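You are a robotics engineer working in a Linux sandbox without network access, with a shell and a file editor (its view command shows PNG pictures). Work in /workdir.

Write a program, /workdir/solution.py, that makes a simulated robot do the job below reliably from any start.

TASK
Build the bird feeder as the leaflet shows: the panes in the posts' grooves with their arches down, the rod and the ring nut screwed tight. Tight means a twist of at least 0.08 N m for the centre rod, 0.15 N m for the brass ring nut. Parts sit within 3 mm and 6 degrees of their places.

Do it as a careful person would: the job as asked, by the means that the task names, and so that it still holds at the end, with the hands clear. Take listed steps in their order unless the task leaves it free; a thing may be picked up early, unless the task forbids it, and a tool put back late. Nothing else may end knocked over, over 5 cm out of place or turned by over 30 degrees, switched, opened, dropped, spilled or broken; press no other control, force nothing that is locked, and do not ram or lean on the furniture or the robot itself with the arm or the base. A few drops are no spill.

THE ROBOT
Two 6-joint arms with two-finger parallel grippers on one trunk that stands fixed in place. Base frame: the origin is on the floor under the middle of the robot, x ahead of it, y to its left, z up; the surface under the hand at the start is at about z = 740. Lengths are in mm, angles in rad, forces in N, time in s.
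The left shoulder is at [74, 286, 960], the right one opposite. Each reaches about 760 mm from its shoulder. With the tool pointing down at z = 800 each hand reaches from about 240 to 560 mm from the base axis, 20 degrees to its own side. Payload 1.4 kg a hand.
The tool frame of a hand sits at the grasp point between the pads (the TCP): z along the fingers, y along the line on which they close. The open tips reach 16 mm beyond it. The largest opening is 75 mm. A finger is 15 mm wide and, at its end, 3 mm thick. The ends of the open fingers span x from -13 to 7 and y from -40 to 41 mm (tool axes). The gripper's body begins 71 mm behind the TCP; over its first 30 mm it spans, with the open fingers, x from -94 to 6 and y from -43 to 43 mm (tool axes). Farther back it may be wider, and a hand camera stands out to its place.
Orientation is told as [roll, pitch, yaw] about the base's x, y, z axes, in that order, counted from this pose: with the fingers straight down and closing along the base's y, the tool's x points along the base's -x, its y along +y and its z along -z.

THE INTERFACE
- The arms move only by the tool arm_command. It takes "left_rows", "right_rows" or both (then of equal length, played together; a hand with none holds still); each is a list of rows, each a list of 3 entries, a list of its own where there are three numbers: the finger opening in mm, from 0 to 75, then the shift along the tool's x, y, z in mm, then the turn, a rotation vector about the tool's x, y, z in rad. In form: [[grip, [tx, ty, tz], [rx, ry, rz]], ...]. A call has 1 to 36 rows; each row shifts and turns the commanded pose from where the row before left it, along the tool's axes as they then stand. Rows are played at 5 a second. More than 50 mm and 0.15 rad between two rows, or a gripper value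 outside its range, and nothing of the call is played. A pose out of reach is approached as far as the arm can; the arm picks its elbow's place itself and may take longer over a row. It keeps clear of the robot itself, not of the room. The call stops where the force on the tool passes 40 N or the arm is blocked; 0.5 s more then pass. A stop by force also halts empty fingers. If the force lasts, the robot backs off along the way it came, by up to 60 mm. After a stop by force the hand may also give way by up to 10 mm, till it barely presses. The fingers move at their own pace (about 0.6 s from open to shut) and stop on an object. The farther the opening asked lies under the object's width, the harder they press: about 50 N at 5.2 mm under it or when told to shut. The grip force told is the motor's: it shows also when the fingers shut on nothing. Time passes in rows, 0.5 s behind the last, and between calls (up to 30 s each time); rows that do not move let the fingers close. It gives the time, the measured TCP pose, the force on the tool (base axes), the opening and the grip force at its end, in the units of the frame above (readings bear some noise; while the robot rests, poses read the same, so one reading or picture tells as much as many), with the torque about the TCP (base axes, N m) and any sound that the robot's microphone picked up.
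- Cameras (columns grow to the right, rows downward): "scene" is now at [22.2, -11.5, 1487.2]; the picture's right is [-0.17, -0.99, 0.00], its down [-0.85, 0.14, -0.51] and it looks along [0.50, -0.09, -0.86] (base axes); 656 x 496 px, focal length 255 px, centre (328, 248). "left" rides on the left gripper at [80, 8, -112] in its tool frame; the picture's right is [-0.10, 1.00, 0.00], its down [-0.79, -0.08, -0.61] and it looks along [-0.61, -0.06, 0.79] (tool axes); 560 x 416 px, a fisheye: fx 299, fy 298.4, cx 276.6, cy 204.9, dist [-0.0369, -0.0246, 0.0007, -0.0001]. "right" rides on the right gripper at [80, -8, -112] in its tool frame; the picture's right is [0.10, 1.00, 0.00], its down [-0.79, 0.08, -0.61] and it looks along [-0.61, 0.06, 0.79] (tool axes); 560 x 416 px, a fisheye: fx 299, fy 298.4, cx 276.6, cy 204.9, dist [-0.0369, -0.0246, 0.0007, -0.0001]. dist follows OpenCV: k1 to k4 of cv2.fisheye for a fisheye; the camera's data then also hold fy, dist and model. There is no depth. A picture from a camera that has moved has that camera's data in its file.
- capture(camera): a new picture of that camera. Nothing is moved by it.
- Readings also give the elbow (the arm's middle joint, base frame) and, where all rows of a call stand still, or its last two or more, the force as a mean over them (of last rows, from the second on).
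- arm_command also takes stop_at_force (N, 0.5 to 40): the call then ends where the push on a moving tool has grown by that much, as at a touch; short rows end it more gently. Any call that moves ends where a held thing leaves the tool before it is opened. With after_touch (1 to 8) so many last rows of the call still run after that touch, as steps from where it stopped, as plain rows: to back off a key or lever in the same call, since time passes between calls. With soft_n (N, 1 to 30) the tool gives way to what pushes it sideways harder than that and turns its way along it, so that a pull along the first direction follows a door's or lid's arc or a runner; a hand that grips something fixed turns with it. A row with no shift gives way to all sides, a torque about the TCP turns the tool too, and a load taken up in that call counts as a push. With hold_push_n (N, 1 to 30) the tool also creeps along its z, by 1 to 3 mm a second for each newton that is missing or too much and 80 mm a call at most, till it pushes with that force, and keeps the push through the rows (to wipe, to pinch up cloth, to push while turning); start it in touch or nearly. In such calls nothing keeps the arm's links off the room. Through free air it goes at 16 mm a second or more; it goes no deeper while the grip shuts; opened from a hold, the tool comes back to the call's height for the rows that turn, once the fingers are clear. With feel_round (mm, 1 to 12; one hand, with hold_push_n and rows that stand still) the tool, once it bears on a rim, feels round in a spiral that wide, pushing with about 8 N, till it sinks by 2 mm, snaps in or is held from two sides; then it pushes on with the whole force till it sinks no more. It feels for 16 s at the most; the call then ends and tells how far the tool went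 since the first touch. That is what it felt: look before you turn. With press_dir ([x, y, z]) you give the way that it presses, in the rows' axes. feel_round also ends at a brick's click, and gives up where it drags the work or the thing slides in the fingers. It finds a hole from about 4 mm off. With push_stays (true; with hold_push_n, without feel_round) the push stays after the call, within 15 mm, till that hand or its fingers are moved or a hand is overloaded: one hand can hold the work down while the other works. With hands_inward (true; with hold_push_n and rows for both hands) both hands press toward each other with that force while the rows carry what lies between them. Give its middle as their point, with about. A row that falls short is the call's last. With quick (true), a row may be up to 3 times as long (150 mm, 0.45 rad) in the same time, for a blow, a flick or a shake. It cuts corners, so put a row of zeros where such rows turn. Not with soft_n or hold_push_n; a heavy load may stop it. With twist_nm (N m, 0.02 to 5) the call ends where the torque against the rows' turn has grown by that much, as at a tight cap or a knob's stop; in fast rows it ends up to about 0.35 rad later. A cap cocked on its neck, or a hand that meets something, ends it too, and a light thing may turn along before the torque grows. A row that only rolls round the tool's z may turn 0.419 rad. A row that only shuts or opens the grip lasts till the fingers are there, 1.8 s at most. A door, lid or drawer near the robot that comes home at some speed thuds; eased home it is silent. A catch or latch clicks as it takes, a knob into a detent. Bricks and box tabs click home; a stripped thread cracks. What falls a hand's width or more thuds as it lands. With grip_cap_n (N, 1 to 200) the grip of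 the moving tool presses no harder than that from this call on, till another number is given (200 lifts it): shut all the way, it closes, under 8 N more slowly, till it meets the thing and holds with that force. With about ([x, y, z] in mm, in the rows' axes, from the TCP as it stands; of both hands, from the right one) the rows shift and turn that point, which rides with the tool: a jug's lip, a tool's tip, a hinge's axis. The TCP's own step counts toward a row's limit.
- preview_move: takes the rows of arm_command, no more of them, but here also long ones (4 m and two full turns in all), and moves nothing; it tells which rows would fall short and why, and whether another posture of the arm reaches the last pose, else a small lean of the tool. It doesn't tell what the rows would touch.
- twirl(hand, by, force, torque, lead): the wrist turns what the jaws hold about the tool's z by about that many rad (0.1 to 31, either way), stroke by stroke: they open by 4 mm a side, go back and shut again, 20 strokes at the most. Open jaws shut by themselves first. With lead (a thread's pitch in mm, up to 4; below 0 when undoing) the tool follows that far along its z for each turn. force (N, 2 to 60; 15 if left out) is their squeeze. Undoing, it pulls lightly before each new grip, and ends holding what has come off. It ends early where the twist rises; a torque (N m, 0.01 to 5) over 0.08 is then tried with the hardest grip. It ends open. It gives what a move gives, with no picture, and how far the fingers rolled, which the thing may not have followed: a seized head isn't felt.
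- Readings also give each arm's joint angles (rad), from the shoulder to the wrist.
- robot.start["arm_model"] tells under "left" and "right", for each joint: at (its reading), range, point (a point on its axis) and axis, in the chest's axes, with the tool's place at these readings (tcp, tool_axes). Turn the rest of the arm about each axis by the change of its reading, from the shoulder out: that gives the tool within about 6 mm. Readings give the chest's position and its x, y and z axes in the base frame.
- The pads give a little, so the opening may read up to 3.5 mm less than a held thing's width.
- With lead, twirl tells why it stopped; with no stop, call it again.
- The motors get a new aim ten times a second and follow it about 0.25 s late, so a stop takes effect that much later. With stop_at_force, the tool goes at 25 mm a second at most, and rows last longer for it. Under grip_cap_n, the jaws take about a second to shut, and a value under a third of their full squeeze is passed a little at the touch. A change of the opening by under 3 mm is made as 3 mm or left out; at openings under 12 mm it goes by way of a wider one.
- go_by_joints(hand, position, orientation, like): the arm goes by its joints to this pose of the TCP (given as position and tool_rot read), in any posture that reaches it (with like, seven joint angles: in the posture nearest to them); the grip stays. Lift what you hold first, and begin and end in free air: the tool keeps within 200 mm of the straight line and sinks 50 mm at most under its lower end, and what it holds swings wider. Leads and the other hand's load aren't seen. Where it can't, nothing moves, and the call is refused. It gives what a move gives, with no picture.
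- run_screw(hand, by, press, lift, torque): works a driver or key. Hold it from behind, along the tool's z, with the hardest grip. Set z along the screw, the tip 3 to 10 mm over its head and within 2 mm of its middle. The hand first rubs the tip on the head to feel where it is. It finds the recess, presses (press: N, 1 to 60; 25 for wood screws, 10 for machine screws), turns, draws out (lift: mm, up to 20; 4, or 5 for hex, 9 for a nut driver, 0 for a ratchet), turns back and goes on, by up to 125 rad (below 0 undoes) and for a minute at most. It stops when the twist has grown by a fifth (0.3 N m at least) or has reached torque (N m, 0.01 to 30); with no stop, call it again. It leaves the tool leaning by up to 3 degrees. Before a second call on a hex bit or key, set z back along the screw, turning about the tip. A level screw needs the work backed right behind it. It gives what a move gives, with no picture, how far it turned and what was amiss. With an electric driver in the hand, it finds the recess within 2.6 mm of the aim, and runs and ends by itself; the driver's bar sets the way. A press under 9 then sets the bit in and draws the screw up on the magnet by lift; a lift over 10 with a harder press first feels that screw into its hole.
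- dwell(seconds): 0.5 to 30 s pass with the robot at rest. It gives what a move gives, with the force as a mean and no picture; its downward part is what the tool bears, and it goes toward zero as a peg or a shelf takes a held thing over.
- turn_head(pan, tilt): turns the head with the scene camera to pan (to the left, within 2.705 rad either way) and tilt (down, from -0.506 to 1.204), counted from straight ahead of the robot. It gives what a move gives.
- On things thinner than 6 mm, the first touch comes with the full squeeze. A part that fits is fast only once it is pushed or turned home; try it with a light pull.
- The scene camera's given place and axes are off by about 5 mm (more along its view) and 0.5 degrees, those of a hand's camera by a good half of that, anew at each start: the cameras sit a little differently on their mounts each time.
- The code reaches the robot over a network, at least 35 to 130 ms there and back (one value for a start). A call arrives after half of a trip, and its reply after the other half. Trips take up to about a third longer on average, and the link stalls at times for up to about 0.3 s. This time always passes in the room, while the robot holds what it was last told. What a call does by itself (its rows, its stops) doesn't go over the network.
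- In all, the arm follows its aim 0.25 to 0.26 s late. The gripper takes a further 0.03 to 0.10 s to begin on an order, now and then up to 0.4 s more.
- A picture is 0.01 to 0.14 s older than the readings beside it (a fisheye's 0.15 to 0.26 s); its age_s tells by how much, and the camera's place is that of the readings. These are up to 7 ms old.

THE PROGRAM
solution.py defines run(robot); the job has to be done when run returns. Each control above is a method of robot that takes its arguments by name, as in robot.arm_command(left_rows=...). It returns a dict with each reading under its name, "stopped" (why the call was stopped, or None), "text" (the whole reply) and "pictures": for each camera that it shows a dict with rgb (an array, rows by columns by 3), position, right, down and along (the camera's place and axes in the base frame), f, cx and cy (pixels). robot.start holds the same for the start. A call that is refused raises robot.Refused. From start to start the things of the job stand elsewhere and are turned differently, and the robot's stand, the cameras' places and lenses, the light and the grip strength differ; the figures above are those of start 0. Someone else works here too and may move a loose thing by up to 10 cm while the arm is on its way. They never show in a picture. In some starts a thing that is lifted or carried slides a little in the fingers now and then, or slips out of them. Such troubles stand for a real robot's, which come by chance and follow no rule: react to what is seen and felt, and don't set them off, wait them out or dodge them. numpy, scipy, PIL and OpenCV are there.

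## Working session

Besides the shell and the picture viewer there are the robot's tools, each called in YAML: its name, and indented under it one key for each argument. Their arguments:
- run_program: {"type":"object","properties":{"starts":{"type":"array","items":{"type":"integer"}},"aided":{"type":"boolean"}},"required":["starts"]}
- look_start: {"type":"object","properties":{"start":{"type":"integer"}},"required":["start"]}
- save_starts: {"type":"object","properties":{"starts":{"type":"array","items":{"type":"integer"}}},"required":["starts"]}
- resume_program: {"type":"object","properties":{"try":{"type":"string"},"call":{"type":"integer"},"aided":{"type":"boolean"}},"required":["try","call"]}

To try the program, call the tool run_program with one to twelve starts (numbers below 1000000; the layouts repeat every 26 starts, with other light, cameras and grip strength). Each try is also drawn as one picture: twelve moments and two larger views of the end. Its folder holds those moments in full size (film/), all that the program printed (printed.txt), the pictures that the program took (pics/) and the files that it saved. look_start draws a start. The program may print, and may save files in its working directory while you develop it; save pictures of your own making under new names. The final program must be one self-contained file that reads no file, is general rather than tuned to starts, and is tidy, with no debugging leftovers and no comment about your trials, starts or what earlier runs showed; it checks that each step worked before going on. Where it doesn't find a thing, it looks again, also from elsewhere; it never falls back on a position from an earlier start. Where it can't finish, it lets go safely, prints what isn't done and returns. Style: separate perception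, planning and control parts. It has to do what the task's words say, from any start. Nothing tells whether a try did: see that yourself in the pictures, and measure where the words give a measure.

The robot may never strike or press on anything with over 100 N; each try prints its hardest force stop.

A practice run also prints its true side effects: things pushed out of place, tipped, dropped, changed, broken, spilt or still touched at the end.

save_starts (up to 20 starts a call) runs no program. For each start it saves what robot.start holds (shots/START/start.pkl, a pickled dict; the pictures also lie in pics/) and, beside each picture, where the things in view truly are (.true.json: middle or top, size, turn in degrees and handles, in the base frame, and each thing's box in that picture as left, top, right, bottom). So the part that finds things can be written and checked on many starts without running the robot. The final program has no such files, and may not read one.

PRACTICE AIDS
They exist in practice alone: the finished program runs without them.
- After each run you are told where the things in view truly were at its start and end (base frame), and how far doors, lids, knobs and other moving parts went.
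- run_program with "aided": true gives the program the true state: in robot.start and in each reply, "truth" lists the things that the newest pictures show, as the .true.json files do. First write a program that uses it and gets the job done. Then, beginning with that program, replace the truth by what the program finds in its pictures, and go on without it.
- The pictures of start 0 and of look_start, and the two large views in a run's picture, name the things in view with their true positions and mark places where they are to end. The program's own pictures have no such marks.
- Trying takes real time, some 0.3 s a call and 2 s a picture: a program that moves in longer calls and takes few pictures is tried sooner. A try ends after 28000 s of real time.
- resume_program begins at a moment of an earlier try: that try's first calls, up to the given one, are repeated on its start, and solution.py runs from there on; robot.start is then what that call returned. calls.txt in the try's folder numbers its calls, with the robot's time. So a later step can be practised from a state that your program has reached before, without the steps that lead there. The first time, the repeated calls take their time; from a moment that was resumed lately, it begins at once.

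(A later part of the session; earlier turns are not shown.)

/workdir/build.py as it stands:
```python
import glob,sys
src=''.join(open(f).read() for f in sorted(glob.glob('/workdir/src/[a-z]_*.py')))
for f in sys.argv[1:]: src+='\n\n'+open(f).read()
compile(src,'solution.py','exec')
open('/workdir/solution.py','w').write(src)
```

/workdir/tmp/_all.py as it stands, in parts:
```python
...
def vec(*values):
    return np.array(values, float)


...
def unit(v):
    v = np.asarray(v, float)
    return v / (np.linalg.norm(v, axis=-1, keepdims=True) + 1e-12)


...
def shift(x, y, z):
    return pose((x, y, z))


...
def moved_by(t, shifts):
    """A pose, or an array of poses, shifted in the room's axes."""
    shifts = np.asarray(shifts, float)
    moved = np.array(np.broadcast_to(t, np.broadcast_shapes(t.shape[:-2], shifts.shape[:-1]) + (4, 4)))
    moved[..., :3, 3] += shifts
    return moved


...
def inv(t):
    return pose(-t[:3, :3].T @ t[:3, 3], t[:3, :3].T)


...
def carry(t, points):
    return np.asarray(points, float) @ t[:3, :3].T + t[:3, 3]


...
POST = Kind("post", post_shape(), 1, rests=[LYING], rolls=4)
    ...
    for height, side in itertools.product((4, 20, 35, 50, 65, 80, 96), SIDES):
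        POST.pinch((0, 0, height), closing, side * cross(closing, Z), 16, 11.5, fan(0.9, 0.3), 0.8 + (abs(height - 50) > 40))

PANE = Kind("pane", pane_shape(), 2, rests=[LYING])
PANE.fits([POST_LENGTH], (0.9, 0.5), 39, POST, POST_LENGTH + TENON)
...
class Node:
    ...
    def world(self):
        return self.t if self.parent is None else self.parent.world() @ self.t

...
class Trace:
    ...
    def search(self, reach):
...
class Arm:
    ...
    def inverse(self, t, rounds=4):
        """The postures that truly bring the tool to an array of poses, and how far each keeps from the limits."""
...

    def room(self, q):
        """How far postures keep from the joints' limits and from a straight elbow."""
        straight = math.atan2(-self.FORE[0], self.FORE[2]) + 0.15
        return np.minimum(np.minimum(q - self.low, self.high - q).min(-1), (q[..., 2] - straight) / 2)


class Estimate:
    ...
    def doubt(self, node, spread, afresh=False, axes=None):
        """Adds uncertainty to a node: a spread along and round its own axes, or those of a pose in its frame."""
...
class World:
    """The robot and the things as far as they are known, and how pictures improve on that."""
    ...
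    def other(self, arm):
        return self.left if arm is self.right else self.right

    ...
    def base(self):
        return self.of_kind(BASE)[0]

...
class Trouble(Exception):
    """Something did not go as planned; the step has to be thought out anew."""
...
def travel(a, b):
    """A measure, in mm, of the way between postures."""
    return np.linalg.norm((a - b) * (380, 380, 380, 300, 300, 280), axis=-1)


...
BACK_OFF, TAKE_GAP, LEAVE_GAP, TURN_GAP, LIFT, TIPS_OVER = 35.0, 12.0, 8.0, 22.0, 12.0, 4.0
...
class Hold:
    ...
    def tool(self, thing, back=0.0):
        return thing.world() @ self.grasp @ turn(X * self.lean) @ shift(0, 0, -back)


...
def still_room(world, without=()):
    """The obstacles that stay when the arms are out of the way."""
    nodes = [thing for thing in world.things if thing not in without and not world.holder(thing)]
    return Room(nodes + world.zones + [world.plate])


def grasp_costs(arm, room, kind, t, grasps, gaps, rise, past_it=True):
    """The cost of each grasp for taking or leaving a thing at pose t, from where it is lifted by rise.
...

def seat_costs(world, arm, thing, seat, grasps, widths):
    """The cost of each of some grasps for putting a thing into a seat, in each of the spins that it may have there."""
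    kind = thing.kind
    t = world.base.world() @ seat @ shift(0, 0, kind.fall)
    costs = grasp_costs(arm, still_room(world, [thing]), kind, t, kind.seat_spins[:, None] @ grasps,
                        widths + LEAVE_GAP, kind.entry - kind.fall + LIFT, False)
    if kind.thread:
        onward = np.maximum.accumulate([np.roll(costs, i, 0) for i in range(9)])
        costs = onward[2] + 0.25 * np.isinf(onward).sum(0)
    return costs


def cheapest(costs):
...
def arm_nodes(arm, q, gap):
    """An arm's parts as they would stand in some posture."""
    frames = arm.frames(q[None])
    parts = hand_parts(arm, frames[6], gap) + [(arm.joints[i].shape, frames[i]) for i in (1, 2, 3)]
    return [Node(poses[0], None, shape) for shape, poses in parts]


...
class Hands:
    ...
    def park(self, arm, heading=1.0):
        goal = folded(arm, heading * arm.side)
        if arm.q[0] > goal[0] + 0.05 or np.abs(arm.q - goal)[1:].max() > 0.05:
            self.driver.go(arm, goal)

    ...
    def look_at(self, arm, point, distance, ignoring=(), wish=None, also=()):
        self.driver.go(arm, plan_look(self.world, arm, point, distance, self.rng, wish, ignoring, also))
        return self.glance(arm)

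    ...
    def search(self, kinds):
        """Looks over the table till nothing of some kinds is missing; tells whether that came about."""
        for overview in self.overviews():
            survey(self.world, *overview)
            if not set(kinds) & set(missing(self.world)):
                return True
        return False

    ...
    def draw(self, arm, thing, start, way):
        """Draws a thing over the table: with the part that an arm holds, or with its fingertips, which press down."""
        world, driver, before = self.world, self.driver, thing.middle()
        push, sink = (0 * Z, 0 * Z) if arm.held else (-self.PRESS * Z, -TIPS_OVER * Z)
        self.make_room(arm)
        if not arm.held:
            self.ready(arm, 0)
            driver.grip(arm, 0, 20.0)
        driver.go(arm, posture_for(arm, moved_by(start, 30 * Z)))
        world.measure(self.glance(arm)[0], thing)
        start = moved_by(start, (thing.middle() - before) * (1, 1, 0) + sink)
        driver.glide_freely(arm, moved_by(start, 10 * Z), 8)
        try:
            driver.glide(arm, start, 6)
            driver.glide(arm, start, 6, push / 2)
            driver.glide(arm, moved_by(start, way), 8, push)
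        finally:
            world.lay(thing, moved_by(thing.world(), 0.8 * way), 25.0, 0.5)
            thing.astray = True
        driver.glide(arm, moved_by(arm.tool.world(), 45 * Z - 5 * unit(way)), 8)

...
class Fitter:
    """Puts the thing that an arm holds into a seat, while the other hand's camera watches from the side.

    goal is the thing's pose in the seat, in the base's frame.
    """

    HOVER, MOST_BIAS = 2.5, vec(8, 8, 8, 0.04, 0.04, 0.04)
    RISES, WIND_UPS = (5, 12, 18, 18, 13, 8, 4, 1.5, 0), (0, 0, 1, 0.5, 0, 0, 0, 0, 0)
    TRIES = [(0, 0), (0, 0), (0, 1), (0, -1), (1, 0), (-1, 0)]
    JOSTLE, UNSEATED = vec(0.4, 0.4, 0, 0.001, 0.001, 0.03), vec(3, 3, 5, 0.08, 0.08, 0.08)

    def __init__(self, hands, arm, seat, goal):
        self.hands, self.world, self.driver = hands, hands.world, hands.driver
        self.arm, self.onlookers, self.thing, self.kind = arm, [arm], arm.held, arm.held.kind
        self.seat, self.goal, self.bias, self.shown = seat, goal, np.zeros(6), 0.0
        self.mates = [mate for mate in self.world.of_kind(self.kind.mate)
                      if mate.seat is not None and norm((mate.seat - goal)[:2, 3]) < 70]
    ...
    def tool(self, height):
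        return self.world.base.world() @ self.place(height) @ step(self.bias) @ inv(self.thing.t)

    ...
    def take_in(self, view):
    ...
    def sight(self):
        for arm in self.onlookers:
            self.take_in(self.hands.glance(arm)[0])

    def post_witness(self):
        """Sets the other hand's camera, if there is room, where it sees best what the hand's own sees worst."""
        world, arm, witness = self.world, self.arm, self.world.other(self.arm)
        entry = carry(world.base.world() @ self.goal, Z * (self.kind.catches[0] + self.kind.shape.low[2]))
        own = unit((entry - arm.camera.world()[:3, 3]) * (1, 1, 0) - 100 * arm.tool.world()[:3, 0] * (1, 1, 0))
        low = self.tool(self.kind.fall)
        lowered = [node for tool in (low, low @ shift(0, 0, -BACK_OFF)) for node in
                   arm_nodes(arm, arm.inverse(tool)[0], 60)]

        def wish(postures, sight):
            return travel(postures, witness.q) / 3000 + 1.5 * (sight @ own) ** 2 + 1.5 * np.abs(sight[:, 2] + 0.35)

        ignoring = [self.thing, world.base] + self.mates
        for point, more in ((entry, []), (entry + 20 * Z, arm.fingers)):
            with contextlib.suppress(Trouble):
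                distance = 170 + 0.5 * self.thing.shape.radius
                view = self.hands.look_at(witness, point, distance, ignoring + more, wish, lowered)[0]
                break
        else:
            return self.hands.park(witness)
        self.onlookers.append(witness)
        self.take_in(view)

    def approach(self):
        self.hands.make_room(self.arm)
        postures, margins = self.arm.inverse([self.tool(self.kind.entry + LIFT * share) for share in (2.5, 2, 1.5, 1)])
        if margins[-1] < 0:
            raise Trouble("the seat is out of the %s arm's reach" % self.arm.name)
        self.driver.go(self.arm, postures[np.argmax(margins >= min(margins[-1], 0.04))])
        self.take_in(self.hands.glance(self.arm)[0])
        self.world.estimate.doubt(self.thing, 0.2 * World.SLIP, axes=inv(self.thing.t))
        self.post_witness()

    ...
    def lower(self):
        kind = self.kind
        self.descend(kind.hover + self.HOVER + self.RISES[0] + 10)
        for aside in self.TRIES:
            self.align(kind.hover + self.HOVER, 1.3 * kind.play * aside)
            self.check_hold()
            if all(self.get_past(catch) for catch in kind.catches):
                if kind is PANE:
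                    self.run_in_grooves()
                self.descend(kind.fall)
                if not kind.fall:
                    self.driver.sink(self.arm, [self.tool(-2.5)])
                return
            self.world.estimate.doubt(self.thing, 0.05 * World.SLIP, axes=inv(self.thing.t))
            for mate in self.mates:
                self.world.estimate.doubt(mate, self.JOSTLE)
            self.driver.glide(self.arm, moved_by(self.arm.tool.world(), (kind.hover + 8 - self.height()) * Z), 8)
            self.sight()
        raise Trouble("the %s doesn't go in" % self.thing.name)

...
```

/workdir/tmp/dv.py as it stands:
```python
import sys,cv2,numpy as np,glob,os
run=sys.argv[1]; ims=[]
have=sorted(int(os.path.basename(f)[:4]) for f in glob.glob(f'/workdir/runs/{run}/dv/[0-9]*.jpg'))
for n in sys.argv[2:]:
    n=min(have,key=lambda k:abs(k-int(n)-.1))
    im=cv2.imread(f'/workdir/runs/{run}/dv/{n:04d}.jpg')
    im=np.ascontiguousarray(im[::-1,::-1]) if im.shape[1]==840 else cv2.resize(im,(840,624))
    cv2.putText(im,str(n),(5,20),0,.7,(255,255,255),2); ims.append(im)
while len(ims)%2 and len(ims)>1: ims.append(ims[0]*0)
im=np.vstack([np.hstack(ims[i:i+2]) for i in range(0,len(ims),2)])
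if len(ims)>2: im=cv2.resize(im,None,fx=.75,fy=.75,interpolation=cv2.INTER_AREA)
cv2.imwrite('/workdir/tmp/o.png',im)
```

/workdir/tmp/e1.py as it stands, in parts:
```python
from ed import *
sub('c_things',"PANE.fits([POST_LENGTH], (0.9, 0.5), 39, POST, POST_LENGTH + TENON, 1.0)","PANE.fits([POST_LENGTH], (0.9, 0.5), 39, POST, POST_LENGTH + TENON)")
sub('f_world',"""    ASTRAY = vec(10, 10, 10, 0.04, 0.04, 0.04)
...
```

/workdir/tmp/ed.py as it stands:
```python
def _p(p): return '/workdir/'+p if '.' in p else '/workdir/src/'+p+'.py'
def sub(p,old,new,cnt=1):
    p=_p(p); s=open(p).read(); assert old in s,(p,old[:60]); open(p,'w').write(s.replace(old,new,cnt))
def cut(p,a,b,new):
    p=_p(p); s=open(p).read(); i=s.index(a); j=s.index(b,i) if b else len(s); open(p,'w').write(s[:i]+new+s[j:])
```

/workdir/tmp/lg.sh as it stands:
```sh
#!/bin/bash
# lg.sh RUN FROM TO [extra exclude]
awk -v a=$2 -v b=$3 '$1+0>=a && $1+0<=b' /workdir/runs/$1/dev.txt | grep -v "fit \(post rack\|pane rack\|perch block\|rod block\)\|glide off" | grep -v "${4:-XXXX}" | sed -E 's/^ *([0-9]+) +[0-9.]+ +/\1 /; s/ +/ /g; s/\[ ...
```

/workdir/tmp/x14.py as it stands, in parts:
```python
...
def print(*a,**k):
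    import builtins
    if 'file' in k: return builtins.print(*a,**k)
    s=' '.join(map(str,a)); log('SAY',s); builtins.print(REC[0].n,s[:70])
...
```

```bash
cd /workdir/tmp; export OMP_NUM_THREADS=1; python3 - <<'EOF'
from ed import *
sub('e_arm','''    def room(self, q):
        """How far postures keep from the joints' limits and from a straight elbow."""
        straight = math.atan2(-self.FORE[0], self.FORE[2]) + 0.15
        return np.minimum(np.minimum(q - self.low, self.high - q).min(-1), (q[..., 2] - straight) / 2)
''','''    def bend(self, q):
        return q[..., 2] - math.atan2(-self.FORE[0], self.FORE[2])

    def room(self, q):
        """How far postures keep from the joints' limits and from a straight elbow."""
        return np.minimum(np.minimum(q - self.low, self.high - q).min(-1), (self.bend(q) - 0.15) / 2)
''')
cut('j_grasp','def seat_costs','    if kind.thread:\n        onward','''def seat_costs(world, arm, thing, seat, grasps, widths):
    """The cost of each of some grasps for putting a thing into a seat, in each of the spins that it may have there.

    An arm that is all but stretched is too unsteady for it.
    """
    kind = thing.kind
    t, grasps = world.base.world() @ seat @ shift(0, 0, kind.fall), kind.seat_spins[:, None] @ grasps
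    rise = kind.entry - kind.fall + LIFT
    costs = grasp_costs(arm, still_room(world, [thing]), kind, t, grasps, widths + LEAVE_GAP, rise, False)
    bend = arm.bend(arm.inverse(moved_by(t, (rise + 5) * Z) @ grasps, 1)[0])
    costs += np.where(bend > 0.4, 8 * np.maximum(0.65 - bend, 0), np.inf)
''')
EOF
cat kin.py | head -120; cat kall.sh; ./lg.sh 034_start69 505 600 "fit " | head -70
```

```text
"""kinematic harness: kin.py START [seed] -- runs the planning of the whole job with a perfect robot"""
from cp import *
import _all,json,os,traceback
from s3 import world_of
NAMES={'green perch':PERCH,'seed cone':CONE,'feeder base':BASE}
class Fake:
    class Refused(Exception): pass
LOG=[]; ROWS=[0]; WIDTH={}
def setq(arm,q,gap=None):
    arm.q=q.copy()
    if gap is not None: arm.gap=gap
    for j,a,x in zip(arm.joints,arm.axes,q): j.t=turn(a*x)
    for f,s in zip(arm.fingers,(1,-1)): f.t=shift(0,s*arm.gap/2,0)
def play(self,arm,postures,**o):
    q=arm.q
    for stop,_ in self._rows(arm,postures): q=np.clip(q,stop-self.DRAG,stop+self.DRAG); ROWS[0]+=1; self.aims[arm]=stop
    ROWS[0]+=3; setq(arm,q,self.grips[arm] or WIDTH.get(arm,0))
Driver.play=play
class V:
    def __init__(s,n): s.n=n
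    def eye(s): return s.n.world()[:3,3]
Driver.look=lambda s,n: V((s.world.left if n=='left' else s.world.right).camera)
Driver.turn_head=lambda *a: None
def measure(s,view,thing,*a,**k):
    s.estimate.doubt(thing,(.1,.1,.1,.001,.001,.001),True); return True
Fitter.check_hold=lambda s:0; World.try_fit=lambda s,*a,**k: Sighting(99,1,1,0,0,None,None)
World.rival=lambda s,v,t,p:(0,t.t)
World.measure=measure; World.measure_held=measure; World.unsure=lambda s,n,r=None: math.sqrt(s.estimate.covariance[s.estimate.slots[n],s.estimate.slots[n]][0,0])
World.take_bearings=lambda s,v,a: [t for t in s.of_kind(BASE) if measure(s,v,t)]
_all.rediscover=lambda w,v,t: measure(w,v,t)
_co=Hands.close_on
def close_on(s,hold,thing): WIDTH[hold.arm]=hold.width-1; _co(s,hold,thing)
Hands.close_on=close_on
def tighten(s):
    s.thing.t=s.seat.copy(); hold=plan_screwing(s.world,s.thing); s.thing.seat=s.seat; s.hands.make_room(hold.arm)
    s.driver.go(hold.arm,posture_for(hold.arm,backed_off(hold.arm,s.thing.world()@hold.grasp)))
Screwer.tighten=tighten
Hands.search=lambda s,k: True
def td(s,t):
    p=t.kind.settled(t.world()); take_to_lie(s.world,t,shift(0,0,TABLE)@t.kind.resting(p)); measure(s.world,None,t); return True
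Hands.track_down=td
if os.path.exists('kinx.py'): exec(open('kinx.py').read())
def tr(cls,n,tag):
    f=getattr(cls,n)
    def g(s,*a):
        LOG.append(tag(s,*a)); return f(s,*a)
    setattr(cls,n,g)
tr(Hands,'take',lambda s,h,t:' '+t.name[:4]+h.arm.name[0].upper()); tr(Hands,'hand_over',lambda *a:'>'); tr(Hands,'put_down',lambda *a:'v'); tr(Hands,'draw',lambda s,a,*b:' rake' if a.held else ' draw'); tr(Hands,'drag',lambda *a:' drag')
_lo=Fitter.lower
def lower(s):
    if len(s.onlookers)<2: LOG.append('(blind)')
    _lo(s)
Fitter.lower=lower
def insist(self,action,*a):
    for i in range(2):
        try: return action(*a)
        except Trouble as e: LOG.append(' [%s@%s]'%(e,'/'.join(f.name for f in traceback.extract_tb(e.__traceback__)[2:] if f.name not in ('g','go','plan_route','lower','close_on')))); last=e
    raise last
Job.insist=insist
def job_of(s):
    cps=sorted(glob.glob(f'/workdir/runs/02[0569]_start{s}/cp002[0-7].pkl')+glob.glob(f'/workdir/runs/009_start{s}/cp0021.pkl'))
    if cps:
        job=restore(cps[-1].split('runs/')[1]); W=job.world; W.__dict__.setdefault('refuted',[]); W.plate.shape=plate_shape()
        for a in W.arms: a.__dict__.setdefault('pinch',0)
    else:
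        r=Fake(); r.start=pickle.load(open(f'/workdir/shots/{s}/start.pkl','rb')); job=Job(r); W=job.world
        survey(W,W.view('scene',r.start['pictures']['scene']),vec(500,0,740),1000,2.5)
        T=json.load(open(f'/workdir/shots/{s}/pics/000_scene.true.json'))['things']
        for k in missing(W):
            for t in T:
                if k.name in t['name'] and not any(norm(o.middle()[:2]-t['centre'][:2])<25 for o in W.of_kind(k)) and len(W.of_kind(k))<WANTED[k]:
                    th=Thing(k,pose()); rest=k.rests[0][0]; p=flat(0,0,TABLE,np.radians(t['yaw']))@rest
                    p[:2,3]+=np.array(t['centre'][:2])-carry(p,k.shape.middle)[:2]; W.things.append(th); W.lay(th,p,1,.01)
    for th in W.of_kind(CONE,CUP):
        if th.t[2,2]<.9: W.lay(th,flat(*th.middle()[:2],TABLE,0),1,.01)
    for t in W.things: t.__dict__.setdefault("astray",False); t.__dict__.setdefault("started",False); t.__dict__.setdefault("misses",0); t.shape=t.kind.shape
    W.__dict__.setdefault('knocks',[]); job.hands.__dict__.setdefault('misses',collections.Counter())
    job.misfits=0; job.put_off=collections.Counter(); W.zones[0].shape=zone_shape((300,W.sides[0]-VERGE,TABLE),(1200,-1500,950))
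    job.driver.robot=Fake(); return job
if __name__=='__main__':
  seed=int(os.environ.get('SEED',0))
  for s in map(int,sys.argv[1:]):
    LOG.clear(); ROWS[0]=0; t0=time.process_time(); job=job_of(s); W=job.world; job.rng=job.hands.rng=np.random.default_rng(seed); miss=[k.name for k in missing(W)]
    try:
        job.insist(job.place_base); LOG.append(' site%s'%np.r_[W.base.t[:2,3],np.degrees(yaw_of(W.base.t))].round())
        job.due=lambda: [k for k in SEATS if len(W.free_seats(k))>len(SEATS[k])-len(W.of_kind(k))]
        while job.due(): job.insist(job.advance)
        job.clear_hands(); res='OK'
    except Trouble as e: res='FAIL'
    except Exception: res='CRASH'; traceback.print_exc()
    if res!='OK':
        from top import topview
        cv2.imwrite(f'/tmp/kin{s}.png',topview(W,arms=True,label=str(s)))
    print(s,res,miss or '',''.join(LOG),'| sim %d cpu %d'%(ROWS[0]/5,time.process_time()-t0),flush=True)
#!/bin/bash
# kall.sh starts...  (two processes)
cd /workdir/tmp; a=(); b=(); i=0; for s in "$@"; do if ((i++%2)); then b+=($s); else a+=($s); fi; done
python3 kin.py ${a[@]} > /tmp/k1.txt 2>&1 & sleep 3; python3 kin.py ${b[@]} > /tmp/k2.txt 2>&1; wait; cat /tmp/k1.txt /tmp/k2.txt | sort -n
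508 grip (0,200.00) right tcp[463 -207.5 842.8] gap15.4 F 54.5 M 0.02 0.01 spring -0.01
510 approach
514 -> None h 37.6 err[-1.71 0.25][6 2 -6] bias[0 0 0]
514 descend 27.50
515 -> None h 29.1 err[-0.59 -1.29][-1 5 2] bias[0.4 0.8 0 ]
515 align 12.50 [0 0]
519 -> None h 11.2 err[0.82 -0.1 ][1 -1 2] bias[-0.6 1 -1.5]
519 check_hold
519 SHOWN post 0.88
519 probe 10.00
522 -> True h 3.6 err[-0.11 -0.45][-4 2 -0] bias[-0.6 1 -1.5]
522 descend 0.00
523 -> None h -0.2 err[0.11 0.14][-3 3 -0] bias[-0.7 1 -1.5]
524 leave
524 let_go right 16.40
525 grip (24.40) right tcp[369.2 97.9 848.4] gap24.4 F 0.1 M -0.03 0.02 spring -0.01
528 -> None h -0.1 err[0.22 0.16][-0 1 0] bias[-0.7 1 -1.5]
528 CHECKPOINT post
528 advance
528 install (post,post)
528 bring post ([45 -45 25])
528 take right[3 0 87]z[-0.2 0 -0.98] post
529 close_on right[3 0 87]z[-0.2 0 -0.98] post
529 READY parks right
535 grip (0,200.00) right tcp[512.6 -205 844.1] gap15.4 F 55.3 M -0.03 0.0 spring -0.0
537 approach
539 -> None h 43.7 err[-0.86 1.08][3 5 -10] bias[0 0 0]
539 descend 27.50
540 -> None h 29.3 err[-0.5 -1.41][3 -0 -2] bias[0.3 0.8 0 ]
540 align 12.50 [0 0]
545 fit+ post R n107 sh0.77/0.69 su0 d[-2.3 -0.1 0.5][-1 29 -7]
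547 fit+ post R n106 sh0.79/0.74 su0 d[-2.3 -0.3 0.1][-2 25 0]
549 fit+ post R n107 sh0.80/0.75 su0 d[-2.1 -0.2 0.5][-3 27 2]
549 -> None h 11.9 err[0.32 -1.16][-5 -0 -1] bias[0.1 0.1 -2.1]
549 check_hold
549 SHOWN post 0.76
549 probe 10.00
552 -> True h 3.8 err[1.4 -0.61][-1 -3 -1] bias[0.1 0.1 -2.1]
552 descend 0.00
553 -> None h -0.0 err[1.36 -0.74][-1 -3 -1] bias[-0.7 0.5 -2.1]
554 leave
554 let_go right 16.40
555 grip (24.40) right tcp[280.1 100.9 851.2] gap24.4 F 0.0 M -0.01 0.05 spring -0.0
557 -> None h 0.1 err[-0.19 -0.3 ][-0 0 -5] bias[-0.7 0.5 -2.1]
557 CHECKPOINT post
557 advance
557 install (post)
557 bring post ([45 45 25])
557 take right[1 0 87]z[0.39 0 -0.92] post
557 close_on right[1 0 87]z[0.39 0 -0.92] post
557 READY parks right
563 grip (0,200.00) right tcp[557.4 -205.7 843.8] gap15.4 F 55.7 M 0.05 0.0 spring 0.01
565 approach
570 -> None h 43.2 err[1.55 -0.22][-10 -11 6] bias[0 0 0]
570 descend 27.50
571 -> None h 28.0 err[-0.38 -0.46][-11 -5 6] bias[0.2 0.3 0 ]
571 align 12.50 [0 0]
574 fit+ base R n157 sh0.77/0.65 su1 d[1.2 -0.7 0 ][-1 2 3]
575 fit+ post L n68 sh0.69/0.53 su0 d[0.3 -0.6 0.3][-7 -0 -1]
578 rival post 10 [-1.04 0.23 -5.65 0 -0 -0 ]
579 -> None h 12.2 err[0.46 0.92][-3 -5 0] bias[1.7 0.1 -0.7]
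579 check_hold
579 SHOWN post 0.81
579 probe 10.00
581 -> False h 9.7 err[0.59 0.32][-4 -6 -0] bias[1.7 0.1 -0.7]
581 stir 10.00 1.00
584 -> False h 9.4 err[2.84 2.05][8 -15 -2] bias[1.7 0.1 -0.7]
584 stir 10.00 1.80
588 -> False h 9.3 err[2.29 1.55][4 -12 0] bias[1.7 0.1 -0.7]
588 stir 10.00 2.60
```

```bash
cd /workdir; python3 build.py; cd tmp; export OMP_NUM_THREADS=1; head -20 lib.py; (./kall.sh 0 1 2 3 4 5 6 7 8 9 10 11 12 13 14 15 16 17 18 19 > k3.txt 2>&1 &) ; ./lg.sh 034_start69 588 760 "fit \|stir\|probe\|check_hold" | head -90
```

```text
import glob,pickle,sys,time
_src=''.join(open(f).read() for f in sorted(glob.glob('/workdir/src/[a-z]_*.py')))
import os
if open('/workdir/tmp/_all.py').read()!=_src: open('/workdir/tmp/_all.%d'%os.getpid(),'w').write(_src); os.replace('/workdir/tmp/_all.%d'%os.getpid(),'/workdir/tmp/_all.py')
from _all import *
np.set_printoptions(precision=3,suppress=True,linewidth=200)
def campose(P): 
    M=np.stack([P['right'],P['down'],P['along']],1); u,_,vt=np.linalg.svd(M); return pose(P['position'],u@vt)
def draw(view,traces,scale=2,crop=None,flip=True):
    im=cv2.resize(view.rgb.astype(np.uint8)[:,:,::-1],None,fx=scale,fy=scale,interpolation=cv2.INTER_CUBIC)
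    for tr in traces:
        if not len(tr.points): continue
        now=view.project(carry(tr.thing.world(),tr.points)); ok=(np.abs(tr.misfit())<1)&(tr.strength>0)
        for u,o in zip(now,ok): cv2.circle(im,tuple(np.rint(((u+.5)*scale-.5)*16).astype(int)),14,(0,255,0) if o else (0,0,255),-1,cv2.LINE_AA,4)
    if flip: im=im[::-1,::-1]
    if crop: im=im[int(crop[1]*scale):int(crop[3]*scale),int(crop[0]*scale):int(crop[2]*scale)]
    return np.ascontiguousarray(im)
def grid(ims,cols,out):
    ims=list(ims)
    while len(ims)%cols: ims.append(np.zeros_like(ims[0]))
588 -> False h 9.3 err[2.29 1.55][4 -12 0] bias[1.7 0.1 -0.7]
593 -> False h 9.5 err[3.31 0.85][4 -19 -8] bias[1.7 0.1 -0.7]
596 rival post 5 [0.43 -0.74 -1.31 -0 0 -0 ]
596 fit+ post L n62 sh0.62/0.62 su0 d[0.4 -0.1 -0.7][-2 -1 -7]
596 align 12.50 [0 0]
602 rival post 15 [0.09 -0.35 -2.29 -0 -0 0 ]
605 -> None h 14.0 err[-0.06 0.03][0 3 1] bias[1.4 1 1.8]
605 SHOWN post 0.81
607 -> False h 8.9 err[-0.44 -0.01][0 1 1] bias[1.4 1 1.8]
610 -> False h 9.0 err[2.52 0.42][3 -8 -4] bias[1.4 1 1.8]
614 -> False h 8.7 err[2.26 0.61][6 -10 -5] bias[1.4 1 1.8]
619 -> False h 8.8 err[3.16 0.72][3 -10 -5] bias[1.4 1 1.8]
622 fit+ post L n52 sh0.72/0.65 su0 d[1.3 0.1 -0.1][0 -8 -9]
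622 align 12.50 [0 1.04]
627 fit+ post L n68 sh0.66/0.56 su0 d[0.6 -1 1.2][-10 -1 9]
627 -> None h 13.1 err[0.76 0.45][-3 -1 0] bias[1 2 1.5]
627 SHOWN post 0.81
629 -> False h 9.1 err[0.45 1.03][-1 -4 0] bias[1 2 1.5]
632 -> False h 8.9 err[1.82 1.4 ][-1 -8 -2] bias[1 2 1.5]
636 -> False h 9.0 err[1.8 1.96][6 -8 -5] bias[1 2 1.5]
641 -> False h 8.9 err[2.95 2.11][4 -12 -6] bias[1 2 1.5]
643 fit+ base R n152 sh0.74/0.62 su0 d[-0.5 -0.1 0.2][-1 1 -1]
644 align 12.50 [0 -1.04]
648 fit+ post L n68 sh0.70/0.62 su0 d[0.2 -0.9 0.4][-10 1 -1]
648 -> None h 14.0 err[0.93 -1.08][-1 -6 -3] bias[1.2 1.1 3.1]
648 SHOWN post 0.81
650 -> False h 9.4 err[0.37 -0.38][-1 -8 -1] bias[1.2 1.1 3.1]
653 -> False h 9.1 err[2.14 0.18][4 -13 -1] bias[1.2 1.1 3.1]
657 -> False h 9.1 err[2.83 0.84][7 -13 -3] bias[1.2 1.1 3.1]
662 -> False h 9.2 err[3.42 0.84][4 -18 -5] bias[1.2 1.1 3.1]
665 align 12.50 [1.04 0 ]
669 -> None h 12.5 err[1.59 -0.78][-4 3 -3] bias[1.5 2 3.5]
669 SHOWN post 0.81
671 -> False h 9.1 err[1.68 -0.03][-1 -6 -3] bias[1.5 2 3.5]
674 -> False h 9.0 err[2.51 1.91][3 -14 -3] bias[1.5 2 3.5]
678 -> False h 9.0 err[3.92 0.86][-1 -16 -3] bias[1.5 2 3.5]
683 -> False h 8.7 err[4.33 1.52][2 -20 -2] bias[1.5 2 3.5]
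686 align 12.50 [-1.04 0 ]
690 -> None h 12.2 err[-0.58 0.33][1 2 -4] bias[-1.3 2.8 4.6]
690 SHOWN post 0.81
692 -> False h 8.9 err[-1.09 0.81][1 -1 -3] bias[-1.3 2.8 4.6]
695 -> False h 9.0 err[0.45 1.53][4 -7 -5] bias[-1.3 2.8 4.6]
699 -> False h 9.1 err[0.25 2.33][9 -4 -3] bias[-1.3 2.8 4.6]
704 -> False h 9.1 err[1.1 1.8][2 -10 -1] bias[-1.3 2.8 4.6]
707 fit+ post L n68 sh0.69/0.58 su0 d[-0.3 -0.4 0.8][-4 3 0]
708 TROUBLE the post doesn't go in
708 SAY Trying again: the post doesn't go in
708 advance
708 install (post)
708 bring post ([45 45 25])
708 approach
713 -> None h 32.2 err[-2.93 -4.71][-10 18 -5] bias[0 0 0]
713 descend 27.50
714 -> None h 25.5 err[-1 -1.23][-6 6 -1] bias[0.6 0.7 0 ]
714 align 12.50 [0 0]
721 fit+ post L n134 sh0.76/0.66 su1 d[-0 0.9 -0.2][9 1 -16]
721 -> None h 12.0 err[-0.6 0.22][-3 5 7] bias[0.6 0.2 0.9]
721 SHOWN post 0.86
723 -> False h 9.0 err[0.19 0.74][-0 -7 9] bias[0.6 0.2 0.9]
726 -> False h 8.8 err[2.21 0.77][4 -12 3] bias[0.6 0.2 0.9]
730 -> False h 8.9 err[1.33 0.49][-0 -8 4] bias[0.6 0.2 0.9]
735 -> False h 9.2 err[2.57 0.71][0 -15 5] bias[0.6 0.2 0.9]
738 align 12.50 [0 0]
743 -> None h 12.5 err[0.32 -0.17][-1 3 -9] bias[0 0.1 1 ]
743 SHOWN post 0.87
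745 -> False h 9.0 err[0.24 0.27][-0 0 -9] bias[0 0.1 1 ]
748 -> False h 9.0 err[1.65 1.48][6 -8 -5] bias[0 0.1 1 ]
752 -> False h 8.9 err[2.4 1.53][2 -15 -4] bias[0 0.1 1 ]
757 -> False h 8.9 err[2.14 0.29][-1 -14 -3] bias[0 0.1 1 ]
760 align 12.50 [0 1.04]
```

```bash
cd /workdir/tmp; export OMP_NUM_THREADS=1; ./lg.sh 034_start69 596 606 | head -40;  ./lg.sh 034_start69 760 1000 "fit \|stir\|probe\|check_hold\|False\|SHOWN" | head -70; python3 - <<'EOF'
import cv2,glob,numpy as np
fs=sorted(glob.glob('/workdir/runs/034_start69/dv/0[67]*.jpg'))
print([f[-8:-4] for f in fs])
EOF
```

```text
596 fit base L n239 sh0.83/0.75 su3 d[-0.2 -0.1 -0 ][0 -0 1]
596 fit post L n62 sh0.62/0.59 su1 d[0.4 0.2 -0.3][1 -1 -1]
596 rival post 5 [0.43 -0.74 -1.31 -0 0 -0 ]
596 fit post L n62 sh0.62/0.59 su1 d[0.4 0.2 -0.3][1 -1 -1]
596 fit+ post L n62 sh0.62/0.62 su0 d[0.4 -0.1 -0.7][-2 -1 -7]
596 fit post L n62 sh0.63/0.61 su0 d[0 0 -0.1][0 0 -1]
596 align 12.50 [0 0]
598 fit base R n155 sh0.80/0.71 su3 d[0.4 -0.3 -0.2][-0 0 2]
598 fit post R n12 sh0.33/0.40 su1 d[-0.1 0.2 0.1][3 2 0]
598 fit post R n12 sh0.33/0.40 su1 d[-0.1 0.2 0.1][3 2 0]
598 fit post R n12 sh0.33/0.40 su1 d[-0.1 0.2 0.1][3 2 0]
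599 fit base L n231 sh0.85/0.78 su2 d[-0.2 -0.1 -0.1][0 -0 1]
599 fit post L n68 sh0.74/0.66 su1 d[0.2 -0.2 -0.1][-2 2 1]
599 fit post L n68 sh0.74/0.66 su1 d[0.2 -0.2 -0.1][-2 2 1]
599 fit post L n68 sh0.73/0.64 su0 d[0.1 -0.2 -0.1][-2 1 1]
601 fit base R n161 sh0.77/0.66 su5 d[-0.5 0.6 -0.6][1 0 -1]
601 fit post R n12 sh0.44/0.56 su1 d[-0.1 0.2 0 ][2 3 1]
601 fit post R n12 sh0.44/0.56 su1 d[-0.1 0.2 0 ][2 3 1]
601 fit post R n12 sh0.44/0.56 su0 d[-0.1 0.2 0 ][1 1 0]
602 fit base L n231 sh0.85/0.78 su2 d[-0.2 -0.1 -0 ][0 -0 1]
602 fit post L n68 sh0.64/0.46 su0 d[-0 -0 -0][-0 0 -1]
602 rival post 15 [0.09 -0.35 -2.29 -0 -0 0 ]
602 fit post L n68 sh0.77/0.70 su0 d[-0.1 0.2 -0.5][2 1 -1]
602 fit post L n63 sh0.78/0.75 su1 d[0 -0 0.3][-0 -1 -0]
604 fit base R n163 sh0.79/0.68 su1 d[-0.1 -0.3 0.3][-1 0 1]
604 fit post R n12 sh0.44/0.56 su2 d[-0.3 0.5 0.3][3 -1 1]
604 fit post R n12 sh0.44/0.56 su2 d[-0.3 0.5 0.3][3 -1 1]
604 fit post R n12 sh0.44/0.56 su1 d[-0.2 0.3 0.1][1 0 1]
605 fit base L n233 sh0.87/0.82 su1 d[-0.2 -0.1 -0.1][-0 -0 0]
605 fit post L n68 sh0.78/0.72 su3 d[0.4 -0.1 0.5][-1 -0 -0]
605 fit post L n68 sh0.78/0.72 su3 d[0.4 -0.1 0.5][-1 -0 -0]
605 fit post L n67 sh0.75/0.69 su1 d[0.2 -0.2 0.1][-2 -1 0]
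605 -> None h 14.0 err[-0.06 0.03][0 3 1] bias[1.4 1 1.8]
605 check_hold
605 SHOWN post 0.81
605 probe 10.00
760 align 12.50 [0 1.04]
765 fit+ post L n105 sh0.85/0.68 su0 d[0.3 -0.1 0.2][-1 0 -13]
765 -> None h 12.0 err[0.03 1.04][-5 4 -6] bias[1.7 1.1 0.7]
782 fit+ post L n119 sh0.80/0.71 su1 d[0 0.1 -0.4][0 4 -16]
782 align 12.50 [0 -1.04]
786 -> None h 13.3 err[-0.05 -1.14][-1 4 -4] bias[2 -0.9 0.7]
803 fit+ post L n132 sh0.75/0.64 su0 d[-0.2 0.6 -0 ][6 6 -9]
803 align 12.50 [1.04 0 ]
808 -> None h 12.6 err[1.51 0.21][-2 -2 -0] bias[3.9 1.1 0.6]
825 rival post 5 [-0.34 -0.62 -1.12 -0 0 -0 ]
825 align 12.50 [-1.04 0 ]
829 -> None h 12.6 err[-1.21 0.27][-2 2 0] bias[2.4 2.3 0.2]
847 TROUBLE the post doesn't go in
847 SAY Trying again: the post doesn't go in
847 advance
847 review
847 inspect (post,post,post,cup,cup)
862 INSPECT -> ()
862 install (post)
862 bring post ([45 45 25])
862 approach
866 -> None h 41.4 err[7.6 1 ][10 -83 -0] bias[0 0 0]
866 descend 27.50
867 -> None h 27.7 err[-0.64 -0.83][-2 -3 -4] bias[0.4 0.5 0 ]
867 align 12.50 [0 0]
872 -> None h 13.0 err[1 0.66][4 1 -1] bias[1.4 1.6 0.2]
889 align 12.50 [0 0]
892 -> None h 12.4 err[-0.33 -0.56][0 1 2] bias[1.4 1.6 0.2]
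910 align 12.50 [0 1.04]
914 -> None h 13.5 err[0.35 0.8 ][-2 2 -1] bias[1.1 2.6 0.3]
932 align 12.50 [0 -1.04]
937 -> None h 12.3 err[-0.59 -1.71][-1 5 4] bias[0.4 1.1 0.5]
940 -> True h 3.9 err[-0.6 -3.47][-9 2 3] bias[0.4 1.1 0.5]
940 descend 0.00
941 -> None h -1.2 err[-0.35 -3.86][-8 2 3] bias[0.6 2.1 0.5]
942 leave
942 let_go right 16.40
943 grip (24.40) right tcp[278.9 13.6 852.4] gap24.4 F 0.1 M -0.01 0.03 spring 0.0
946 -> None h 0.0 err[-0.05 0.18][-0 -0 12] bias[0.6 2.1 0.5]
946 CHECKPOINT post
946 advance
946 install (pane,pane,pane,pane)
946 bring pane ([45 -0 25])
946 take right[-21 0 101]z[0.56 0 -0.83] pane
947 close_on right[-21 0 101]z[0.56 0 -0.83] pane
947 READY parks right
954 grip (0,200.00) right tcp[417.4 -325.2 843.6] gap2.0 F 55.3 M 0.03 0.01 spring -0.0
957 approach
961 -> None h 141.0 err[-1.68 2.13][-1 -0 -6] bias[0 0 0]
961 descend 117.50
962 -> None h 116.3 err[-0.67 1.1 ][1 5 0] bias[0.4 -0.7 0 ]
962 align 102.50 [0 0]
967 -> None h 102.3 err[-0.28 0.26][-1 -0 -5] bias[-0.1 -0.3 0.3]
970 -> True h 91.5 err[-0.83 0.69][2 1 -5] bias[-0.1 -0.3 0.3]
970 run_in_grooves
970 descend 90.00
971 -> None h 89.7 err[0.67 0.55][-1 -3 -2] bias[-0.5 -0.6 0.3]
972 descend 45
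974 -> None h 45.7 err[0.19 -0.13][-4 -3 1] bias[-0.3 0.1 0.3]
976 -> None h 45.6 err[-0.68 -0.9 ][-6 0 -1] bias[-0.3 0.1 0.3]
976 descend 1.00
978 -> None h 0.3 err[-0.51 0.6 ][-1 2 -2] bias[0.1 -0.7 0.3]
978 leave
978 let_go right 3.00
979 grip (11.00) right tcp[278.7 39.9 865.2] gap10.9 F 0.0 M -0.03 -0.03 spring -0.0
982 -> None h 0.0 err[-0.62 1.02][3 2 3] bias[0.1 -0.7 0.3]
982 CHECKPOINT pane
982 advance
982 install (pane,pane,pane)
982 bring pane ([0 45 25])
['0601', '0602', '0604', '0605', '0621', '0622', '0626', '0627', '0643', '0644', '0647', '0648', '0664', '0665', '0668', '0669', '0685', '0686', '0689', '0690', '0706', '0707', '0711', '0713', '0717', '0718', '0720', '0721', '0737', '0738', '0742', '0743', '0759', '0760', '0764', '0765', '0781', '0782', '0785', '0786']
```

```bash
cd /workdir/tmp; python3 dv.py 034_start69 604 605 742 743
```

```text
(no output)
```

View /workdir/tmp/o.png

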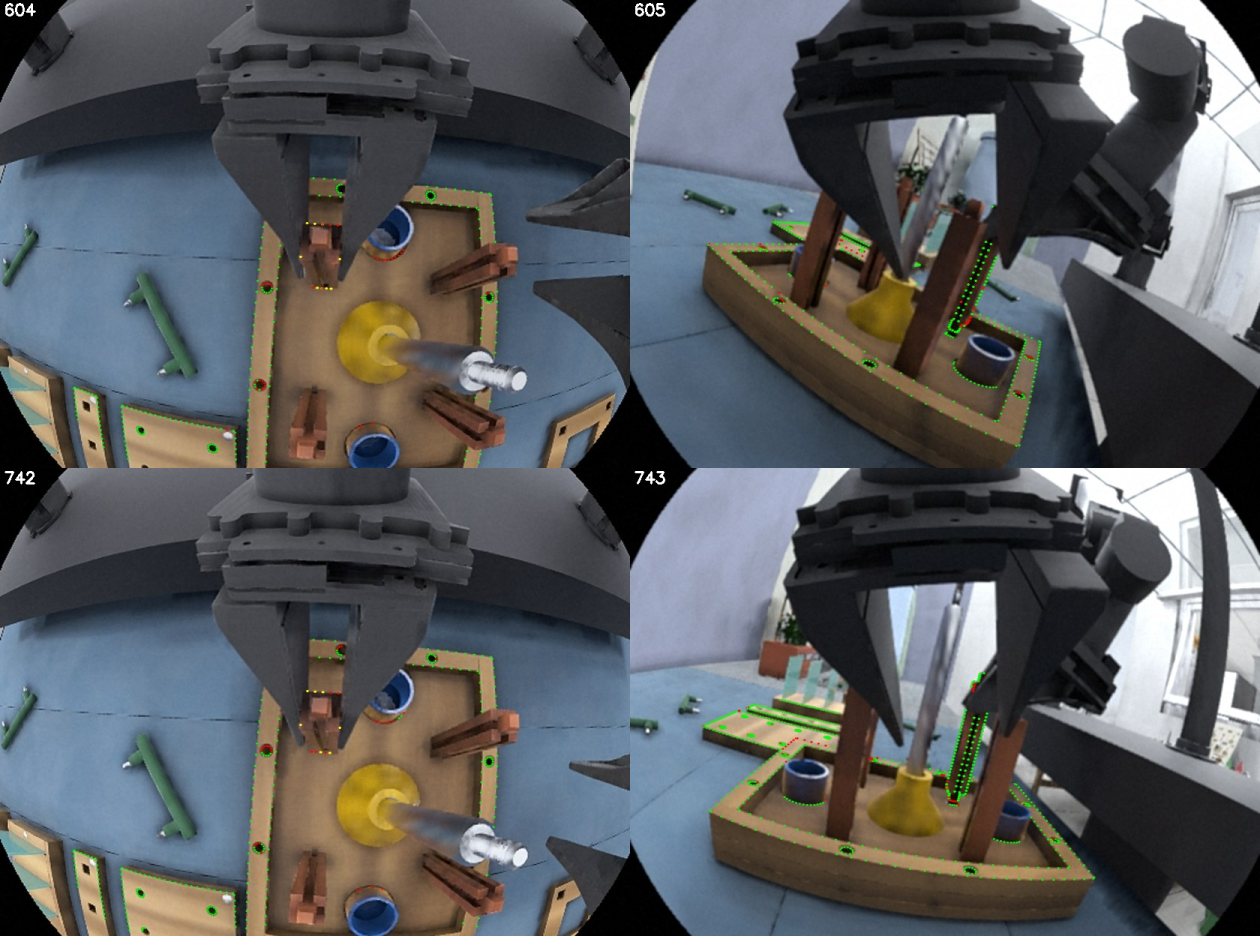

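```bash
cd /workdir/tmp; cat > f8.py <<'EOF'
import glob,re,collections,numpy as np
R=collections.defaultdict(list)
for d in sorted(glob.glob('/workdir/runs/0[23][24569]_start*')):
    g=None; cur=None
    try: lines=open(d+'/dev.txt').readlines()
    except Exception: continue
    for l in lines:
        m=re.search(r'close_on (\w+)\[(.*?)\]z\[(.*?)\] (\w+)',l)
        if m: g=(m[4],np.array(m[2].split(),float),np.array(m[3].split(),float))
        if re.search(r'\d\s+approach',l) and g: cur=[0,0]; R[(g[0],round(g[1][2]/5)*5,round(float(np.arccos(-g[2][2])),1))].append(cur)
        if cur is not None and re.search(r'\d\s+align',l): cur[0]+=1
        if cur is not None and re.search(r'\d\s+stir',l): cur[1]+=1
for k in sorted(R):
    if k[0]=='post': a=np.array(R[k]); print(k,len(a),'aligns>1',(a[:,0]>1).sum(),'max',a[:,0].max(),'stirred',(a[:,1]>0).sum())
for kind in sorted({k[0] for k in R}):
    a=np.vstack([R[k] for k in R if k[0]==kind]); print(kind,len(a),np.bincount(a[:,0]),'stirred',(a[:,1]>0).sum())
EOF
python3 f8.py; cat ../src/i_route.py | sed -n '/def plan_look/,$p'; cat /tmp/k1.txt /tmp/k2.txt
```

```text
('post', 40, 1.0) 3 aligns>1 0 max 1 stirred 0
('post', 55, 1.0) 6 aligns>1 1 max 2 stirred 5
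('post', 55, 1.2) 1 aligns>1 0 max 1 stirred 0
('post', 60, 0.2) 6 aligns>1 0 max 1 stirred 0
('post', 60, 1.0) 1 aligns>1 0 max 1 stirred 0
('post', 85, 0.0) 67 aligns>1 0 max 1 stirred 5
('post', 85, 0.2) 81 aligns>1 1 max 2 stirred 3
('post', 85, 0.4) 16 aligns>1 3 max 6 stirred 5
('post', 85, 0.6) 30 aligns>1 0 max 1 stirred 1
('post', 85, 0.8) 10 aligns>1 0 max 1 stirred 1
('post', 85, 1.2) 1 aligns>1 0 max 1 stirred 0
('post', 100, 1.3) 3 aligns>1 0 max 1 stirred 0
('post', 105, 0.7) 1 aligns>1 0 max 1 stirred 0
cone 50 [ 2 48] stirred 2
cup 92 [ 2 89  0  1] stirred 16
frame 51 [ 0 47  0  0  0  0  4] stirred 0
nut 32 [ 0 32] stirred 3
pane 226 [  0 207  16   1   0   1   1] stirred 0
perch 164 [  0 163   1] stirred 34
post 226 [  2 219   2   0   1   0   2] stirred 20
rod 46 [ 1 45] stirred 2
roof 43 [ 1 41  0  0  0  0  0  0  0  0  0  0  0  1] stirred 0
washer 33 [ 1 32] stirred 0
def plan_look(world, arm, point, distance, rng, wish=None, ignoring=(), also=()):
    """A posture from which the hand's camera sees a point, ignoring some things that may hide it.

    wish gives the cost of postures and lines of sight; also lists further nodes to keep clear of.
    """
    count = 1000
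    heading = math.atan2(*(point - arm.foot)[1::-1])
    yaws, leans, rolls = rng.uniform((-1.7, -0.35, -0.7), (1.7, 1.0, 0.7), (count, 3)).T
    turns = Rotation.from_euler("ZYX", np.c_[heading + yaws, -leans, rolls]).as_matrix() @ TOOL_DOWN
    sight = turns @ arm.camera.t[:3, :3] @ unit(vec(0, -0.3, 1))
    distances = distance * (1 + rng.uniform(0, 1, (count, 1)) ** 2)
    eyes = point - sight * distances
    tools = np.tile(pose(), (count, 1, 1))
    tools[:, :3, :3], tools[:, :3, 3] = turns, eyes - turns @ arm.camera.t[:3, 3]
    postures, room = arm.inverse(tools, 2)
    cost = distances[:, 0] / distance + (wish(postures, sight) if wish else travel(postures, arm.q) / 800 + sight[:, 2])
    space = room_for(world, arm)
    blinds = [node for node in space.nodes if node.name != "zone" and not any(node is other for other in ignoring)]
    space = Room(space.nodes + list(also))

    def check(chosen):
        clear = space.clearance(arm, postures[chosen], 75, load_of(arm)) > 20
        for node in blinds:
            back = inv(node.world())
            near = carry(back, point + (eyes[chosen] - point) * 0.1)
            if in_front(node.shape, carry(back, point), carry(back, eyes[chosen])):
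                clear &= [not node.shape.hides(a, b[None])[0] for a, b in zip(near, carry(back, eyes[chosen]))]
        return clear

    order = np.flatnonzero(room > 0.08)
    best = first_clear(order[np.argsort(cost[order])], check)
    if best is None:
        raise Trouble("no place to look from for the %s arm" % arm.name)
    return postures[best]
```

```bash
cd /workdir/tmp; cat > e51.py <<'EOF'
from ed import *
sub('o_fit','TRIES = [(0, 0), (0, 0), (0, 1),','TRIES = [(0, 0), (0, 0), (0, 0), (0, 1),')
cut('o_fit','    def post_witness(self):','    def approach(self):','''    def post_witness(self):
        """Sets the other hand's camera, if there is room, where it sees best what the last onlooker sees worst."""
        world, arm, witness, last = self.world, self.arm, self.world.other(self.arm), self.onlookers[-1]
        entry = carry(world.base.world() @ self.goal, Z * (self.kind.catches[0] + self.kind.shape.low[2]))
        depth = unit((entry - last.camera.world()[:3, 3] - 100 * (last is arm) * arm.tool.world()[:3, 0]) * (1, 1, 0))
        low = self.tool(self.kind.fall)
        lowered = [node for tool in (low, low @ shift(0, 0, -BACK_OFF)) for node in
                   arm_nodes(arm, arm.inverse(tool)[0], 60)]

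        def wish(postures, sight):
            return travel(postures, witness.q) / 3000 + 1.5 * (sight @ depth) ** 2 + 1.5 * np.abs(sight[:, 2] + 0.35)

        ignoring = [self.thing, world.base] + self.mates
        for point, more in ((entry, []), (entry + 20 * Z, arm.fingers)):
            with contextlib.suppress(Trouble):
                distance = 170 + 0.5 * self.thing.shape.radius
                view = self.hands.look_at(witness, point, distance, ignoring + more, wish, lowered)[0]
                break
        else:
            return self.hands.park(witness) if last is arm else None
        self.onlookers = [arm, witness]
        self.take_in(view)

''')
sub('o_fit','        for aside in self.TRIES:\n','        for count, aside in enumerate(self.TRIES):\n')
sub('o_fit','''* Z), 8)
            self.sight()
        raise Trouble("the %s doesn't go in"''','''* Z), 8)
            self.sight()
            if count == 1 and self.arm.held:
                self.world.estimate.doubt(self.thing, World.SLIP * (0.2, 1, 0.2, 1, 0.2, 1), axes=inv(self.thing.t))
                self.post_witness()
        raise Trouble("the %s doesn't go in"''')
sub('c_things','''0.8 + (abs(height - 50) > 40))
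''','''0.8 + (abs(height - 50) > 40))
POST.costs += 1.5 * (POST.grasps[:, 2, :3] @ unit(vec(80, 0, -190)) > 0.99)  # The camera would see it end on.
''')
EOF
python3 - <<'EOF'
from lib import *
g=POST.grasps; cam=(g@np.r_[80,0,-112,1])[:,:3]
r=np.hypot(cam[:,0],cam[:,1])/np.abs(cam[:,2]); a=g[:,2,:3]@unit(vec(80,0,-190))
for i in range(34): print(g[i,:3,3].round(),g[i,:3,2].round(2),r[i].round(2),a[i].round(3))
print(((r<.2)&(cam[:,2]>0)).sum(),(a>.99).sum())
EOF
cat /tmp/k1.txt /tmp/k2.txt
```

```text
[ 0.  2. 82.] [ 0.   -1.    0.03] 74.68 -0.415
[ 0.  2. 82.] [ 0.   -0.99 -0.17] 5.65 -0.226
[ 0.  3. 83.] [ 0.   -0.93 -0.36] 2.79 -0.028
[ 0.  3. 85.] [ 0.   -0.84 -0.54] 1.81 0.171
[ 0.  3. 86.] [ 0.   -0.72 -0.7 ] 1.3 0.364
[ 0.  3. 87.] [ 0.   -0.56 -0.83] 0.98 0.542
[ 0.  3. 87.] [ 0.   -0.39 -0.92] 0.75 0.698
[ 0.  3. 87.] [ 0.   -0.2  -0.98] 0.57 0.826
[ 0.  2. 86.] [ 0. -0. -1.] 0.42 0.922
[ 0.  2. 87.] [ 0.    0.2  -0.98] 0.27 0.98
[ 0.  1. 87.] [ 0.    0.39 -0.92] 0.14 1.0
[ 0.  1. 87.] [ 0.    0.56 -0.83] 0.02 0.98
[ 0.  0. 87.] [ 0.    0.72 -0.7 ] 0.11 0.92
[ 0. -0. 87.] [ 0.    0.84 -0.54] 0.24 0.825
[ 0. -1. 87.] [ 0.    0.93 -0.36] 0.38 0.696
[ 0. -2. 87.] [ 0.    0.99 -0.17] 0.53 0.539
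[ 0. -2. 86.] [0.   1.   0.03] 0.71 0.361
[ 0.  9. 50.] [ 0.   -1.    0.03] 3.61 -0.415
[ 0.  9. 53.] [ 0.   -0.99 -0.17] 18.48 -0.226
[ 0.  8. 55.] [ 0.   -0.93 -0.36] 6.63 -0.028
[ 0.  7. 58.] [ 0.   -0.84 -0.54] 2.85 0.171
[ 0.  6. 59.] [ 0.   -0.72 -0.7 ] 1.78 0.364
[ 0.  5. 60.] [ 0.   -0.56 -0.83] 1.25 0.542
[ 0.  3. 60.] [ 0.   -0.39 -0.92] 0.91 0.698
[ 0.  1. 60.] [ 0.   -0.2  -0.98] 0.66 0.826
[ 0. -1. 59.] [ 0. -0. -1.] 0.46 0.922
[ 0. -2. 60.] [ 0.    0.2  -0.98] 0.29 0.98
[ 0. -4. 59.] [ 0.    0.39 -0.92] 0.13 1.0
[ 0. -6. 59.] [ 0.    0.56 -0.83] 0.01 0.98
[ 0. -7. 57.] [ 0.    0.72 -0.7 ] 0.16 0.92
[ 0. -8. 55.] [ 0.    0.84 -0.54] 0.32 0.825
[ 0. -9. 53.] [ 0.    0.93 -0.36] 0.5 0.696
[ 0. -9. 51.] [ 0.    0.99 -0.17] 0.71 0.539
[ 0. -9. 49.] [0.   1.   0.03] 0.98 0.361
52 8
0 OK   framLv percLv cupLv drag site[336.  30.  90.] rodR coneR cupL cupL(blind) postR postR postR postR paneR paneR paneR paneR framL percR>(blind) percL> percL percR> roofL washL nutL> | sim 1128 cpu 47
1 OK   percRv drag site[322. 105.  -0.] rodR coneR cupL cupL postR postR> postR postR paneR paneR paneR paneR framL percR percR> percL>(blind) percL> roofL washL nutL | sim 1102 cpu 40
```

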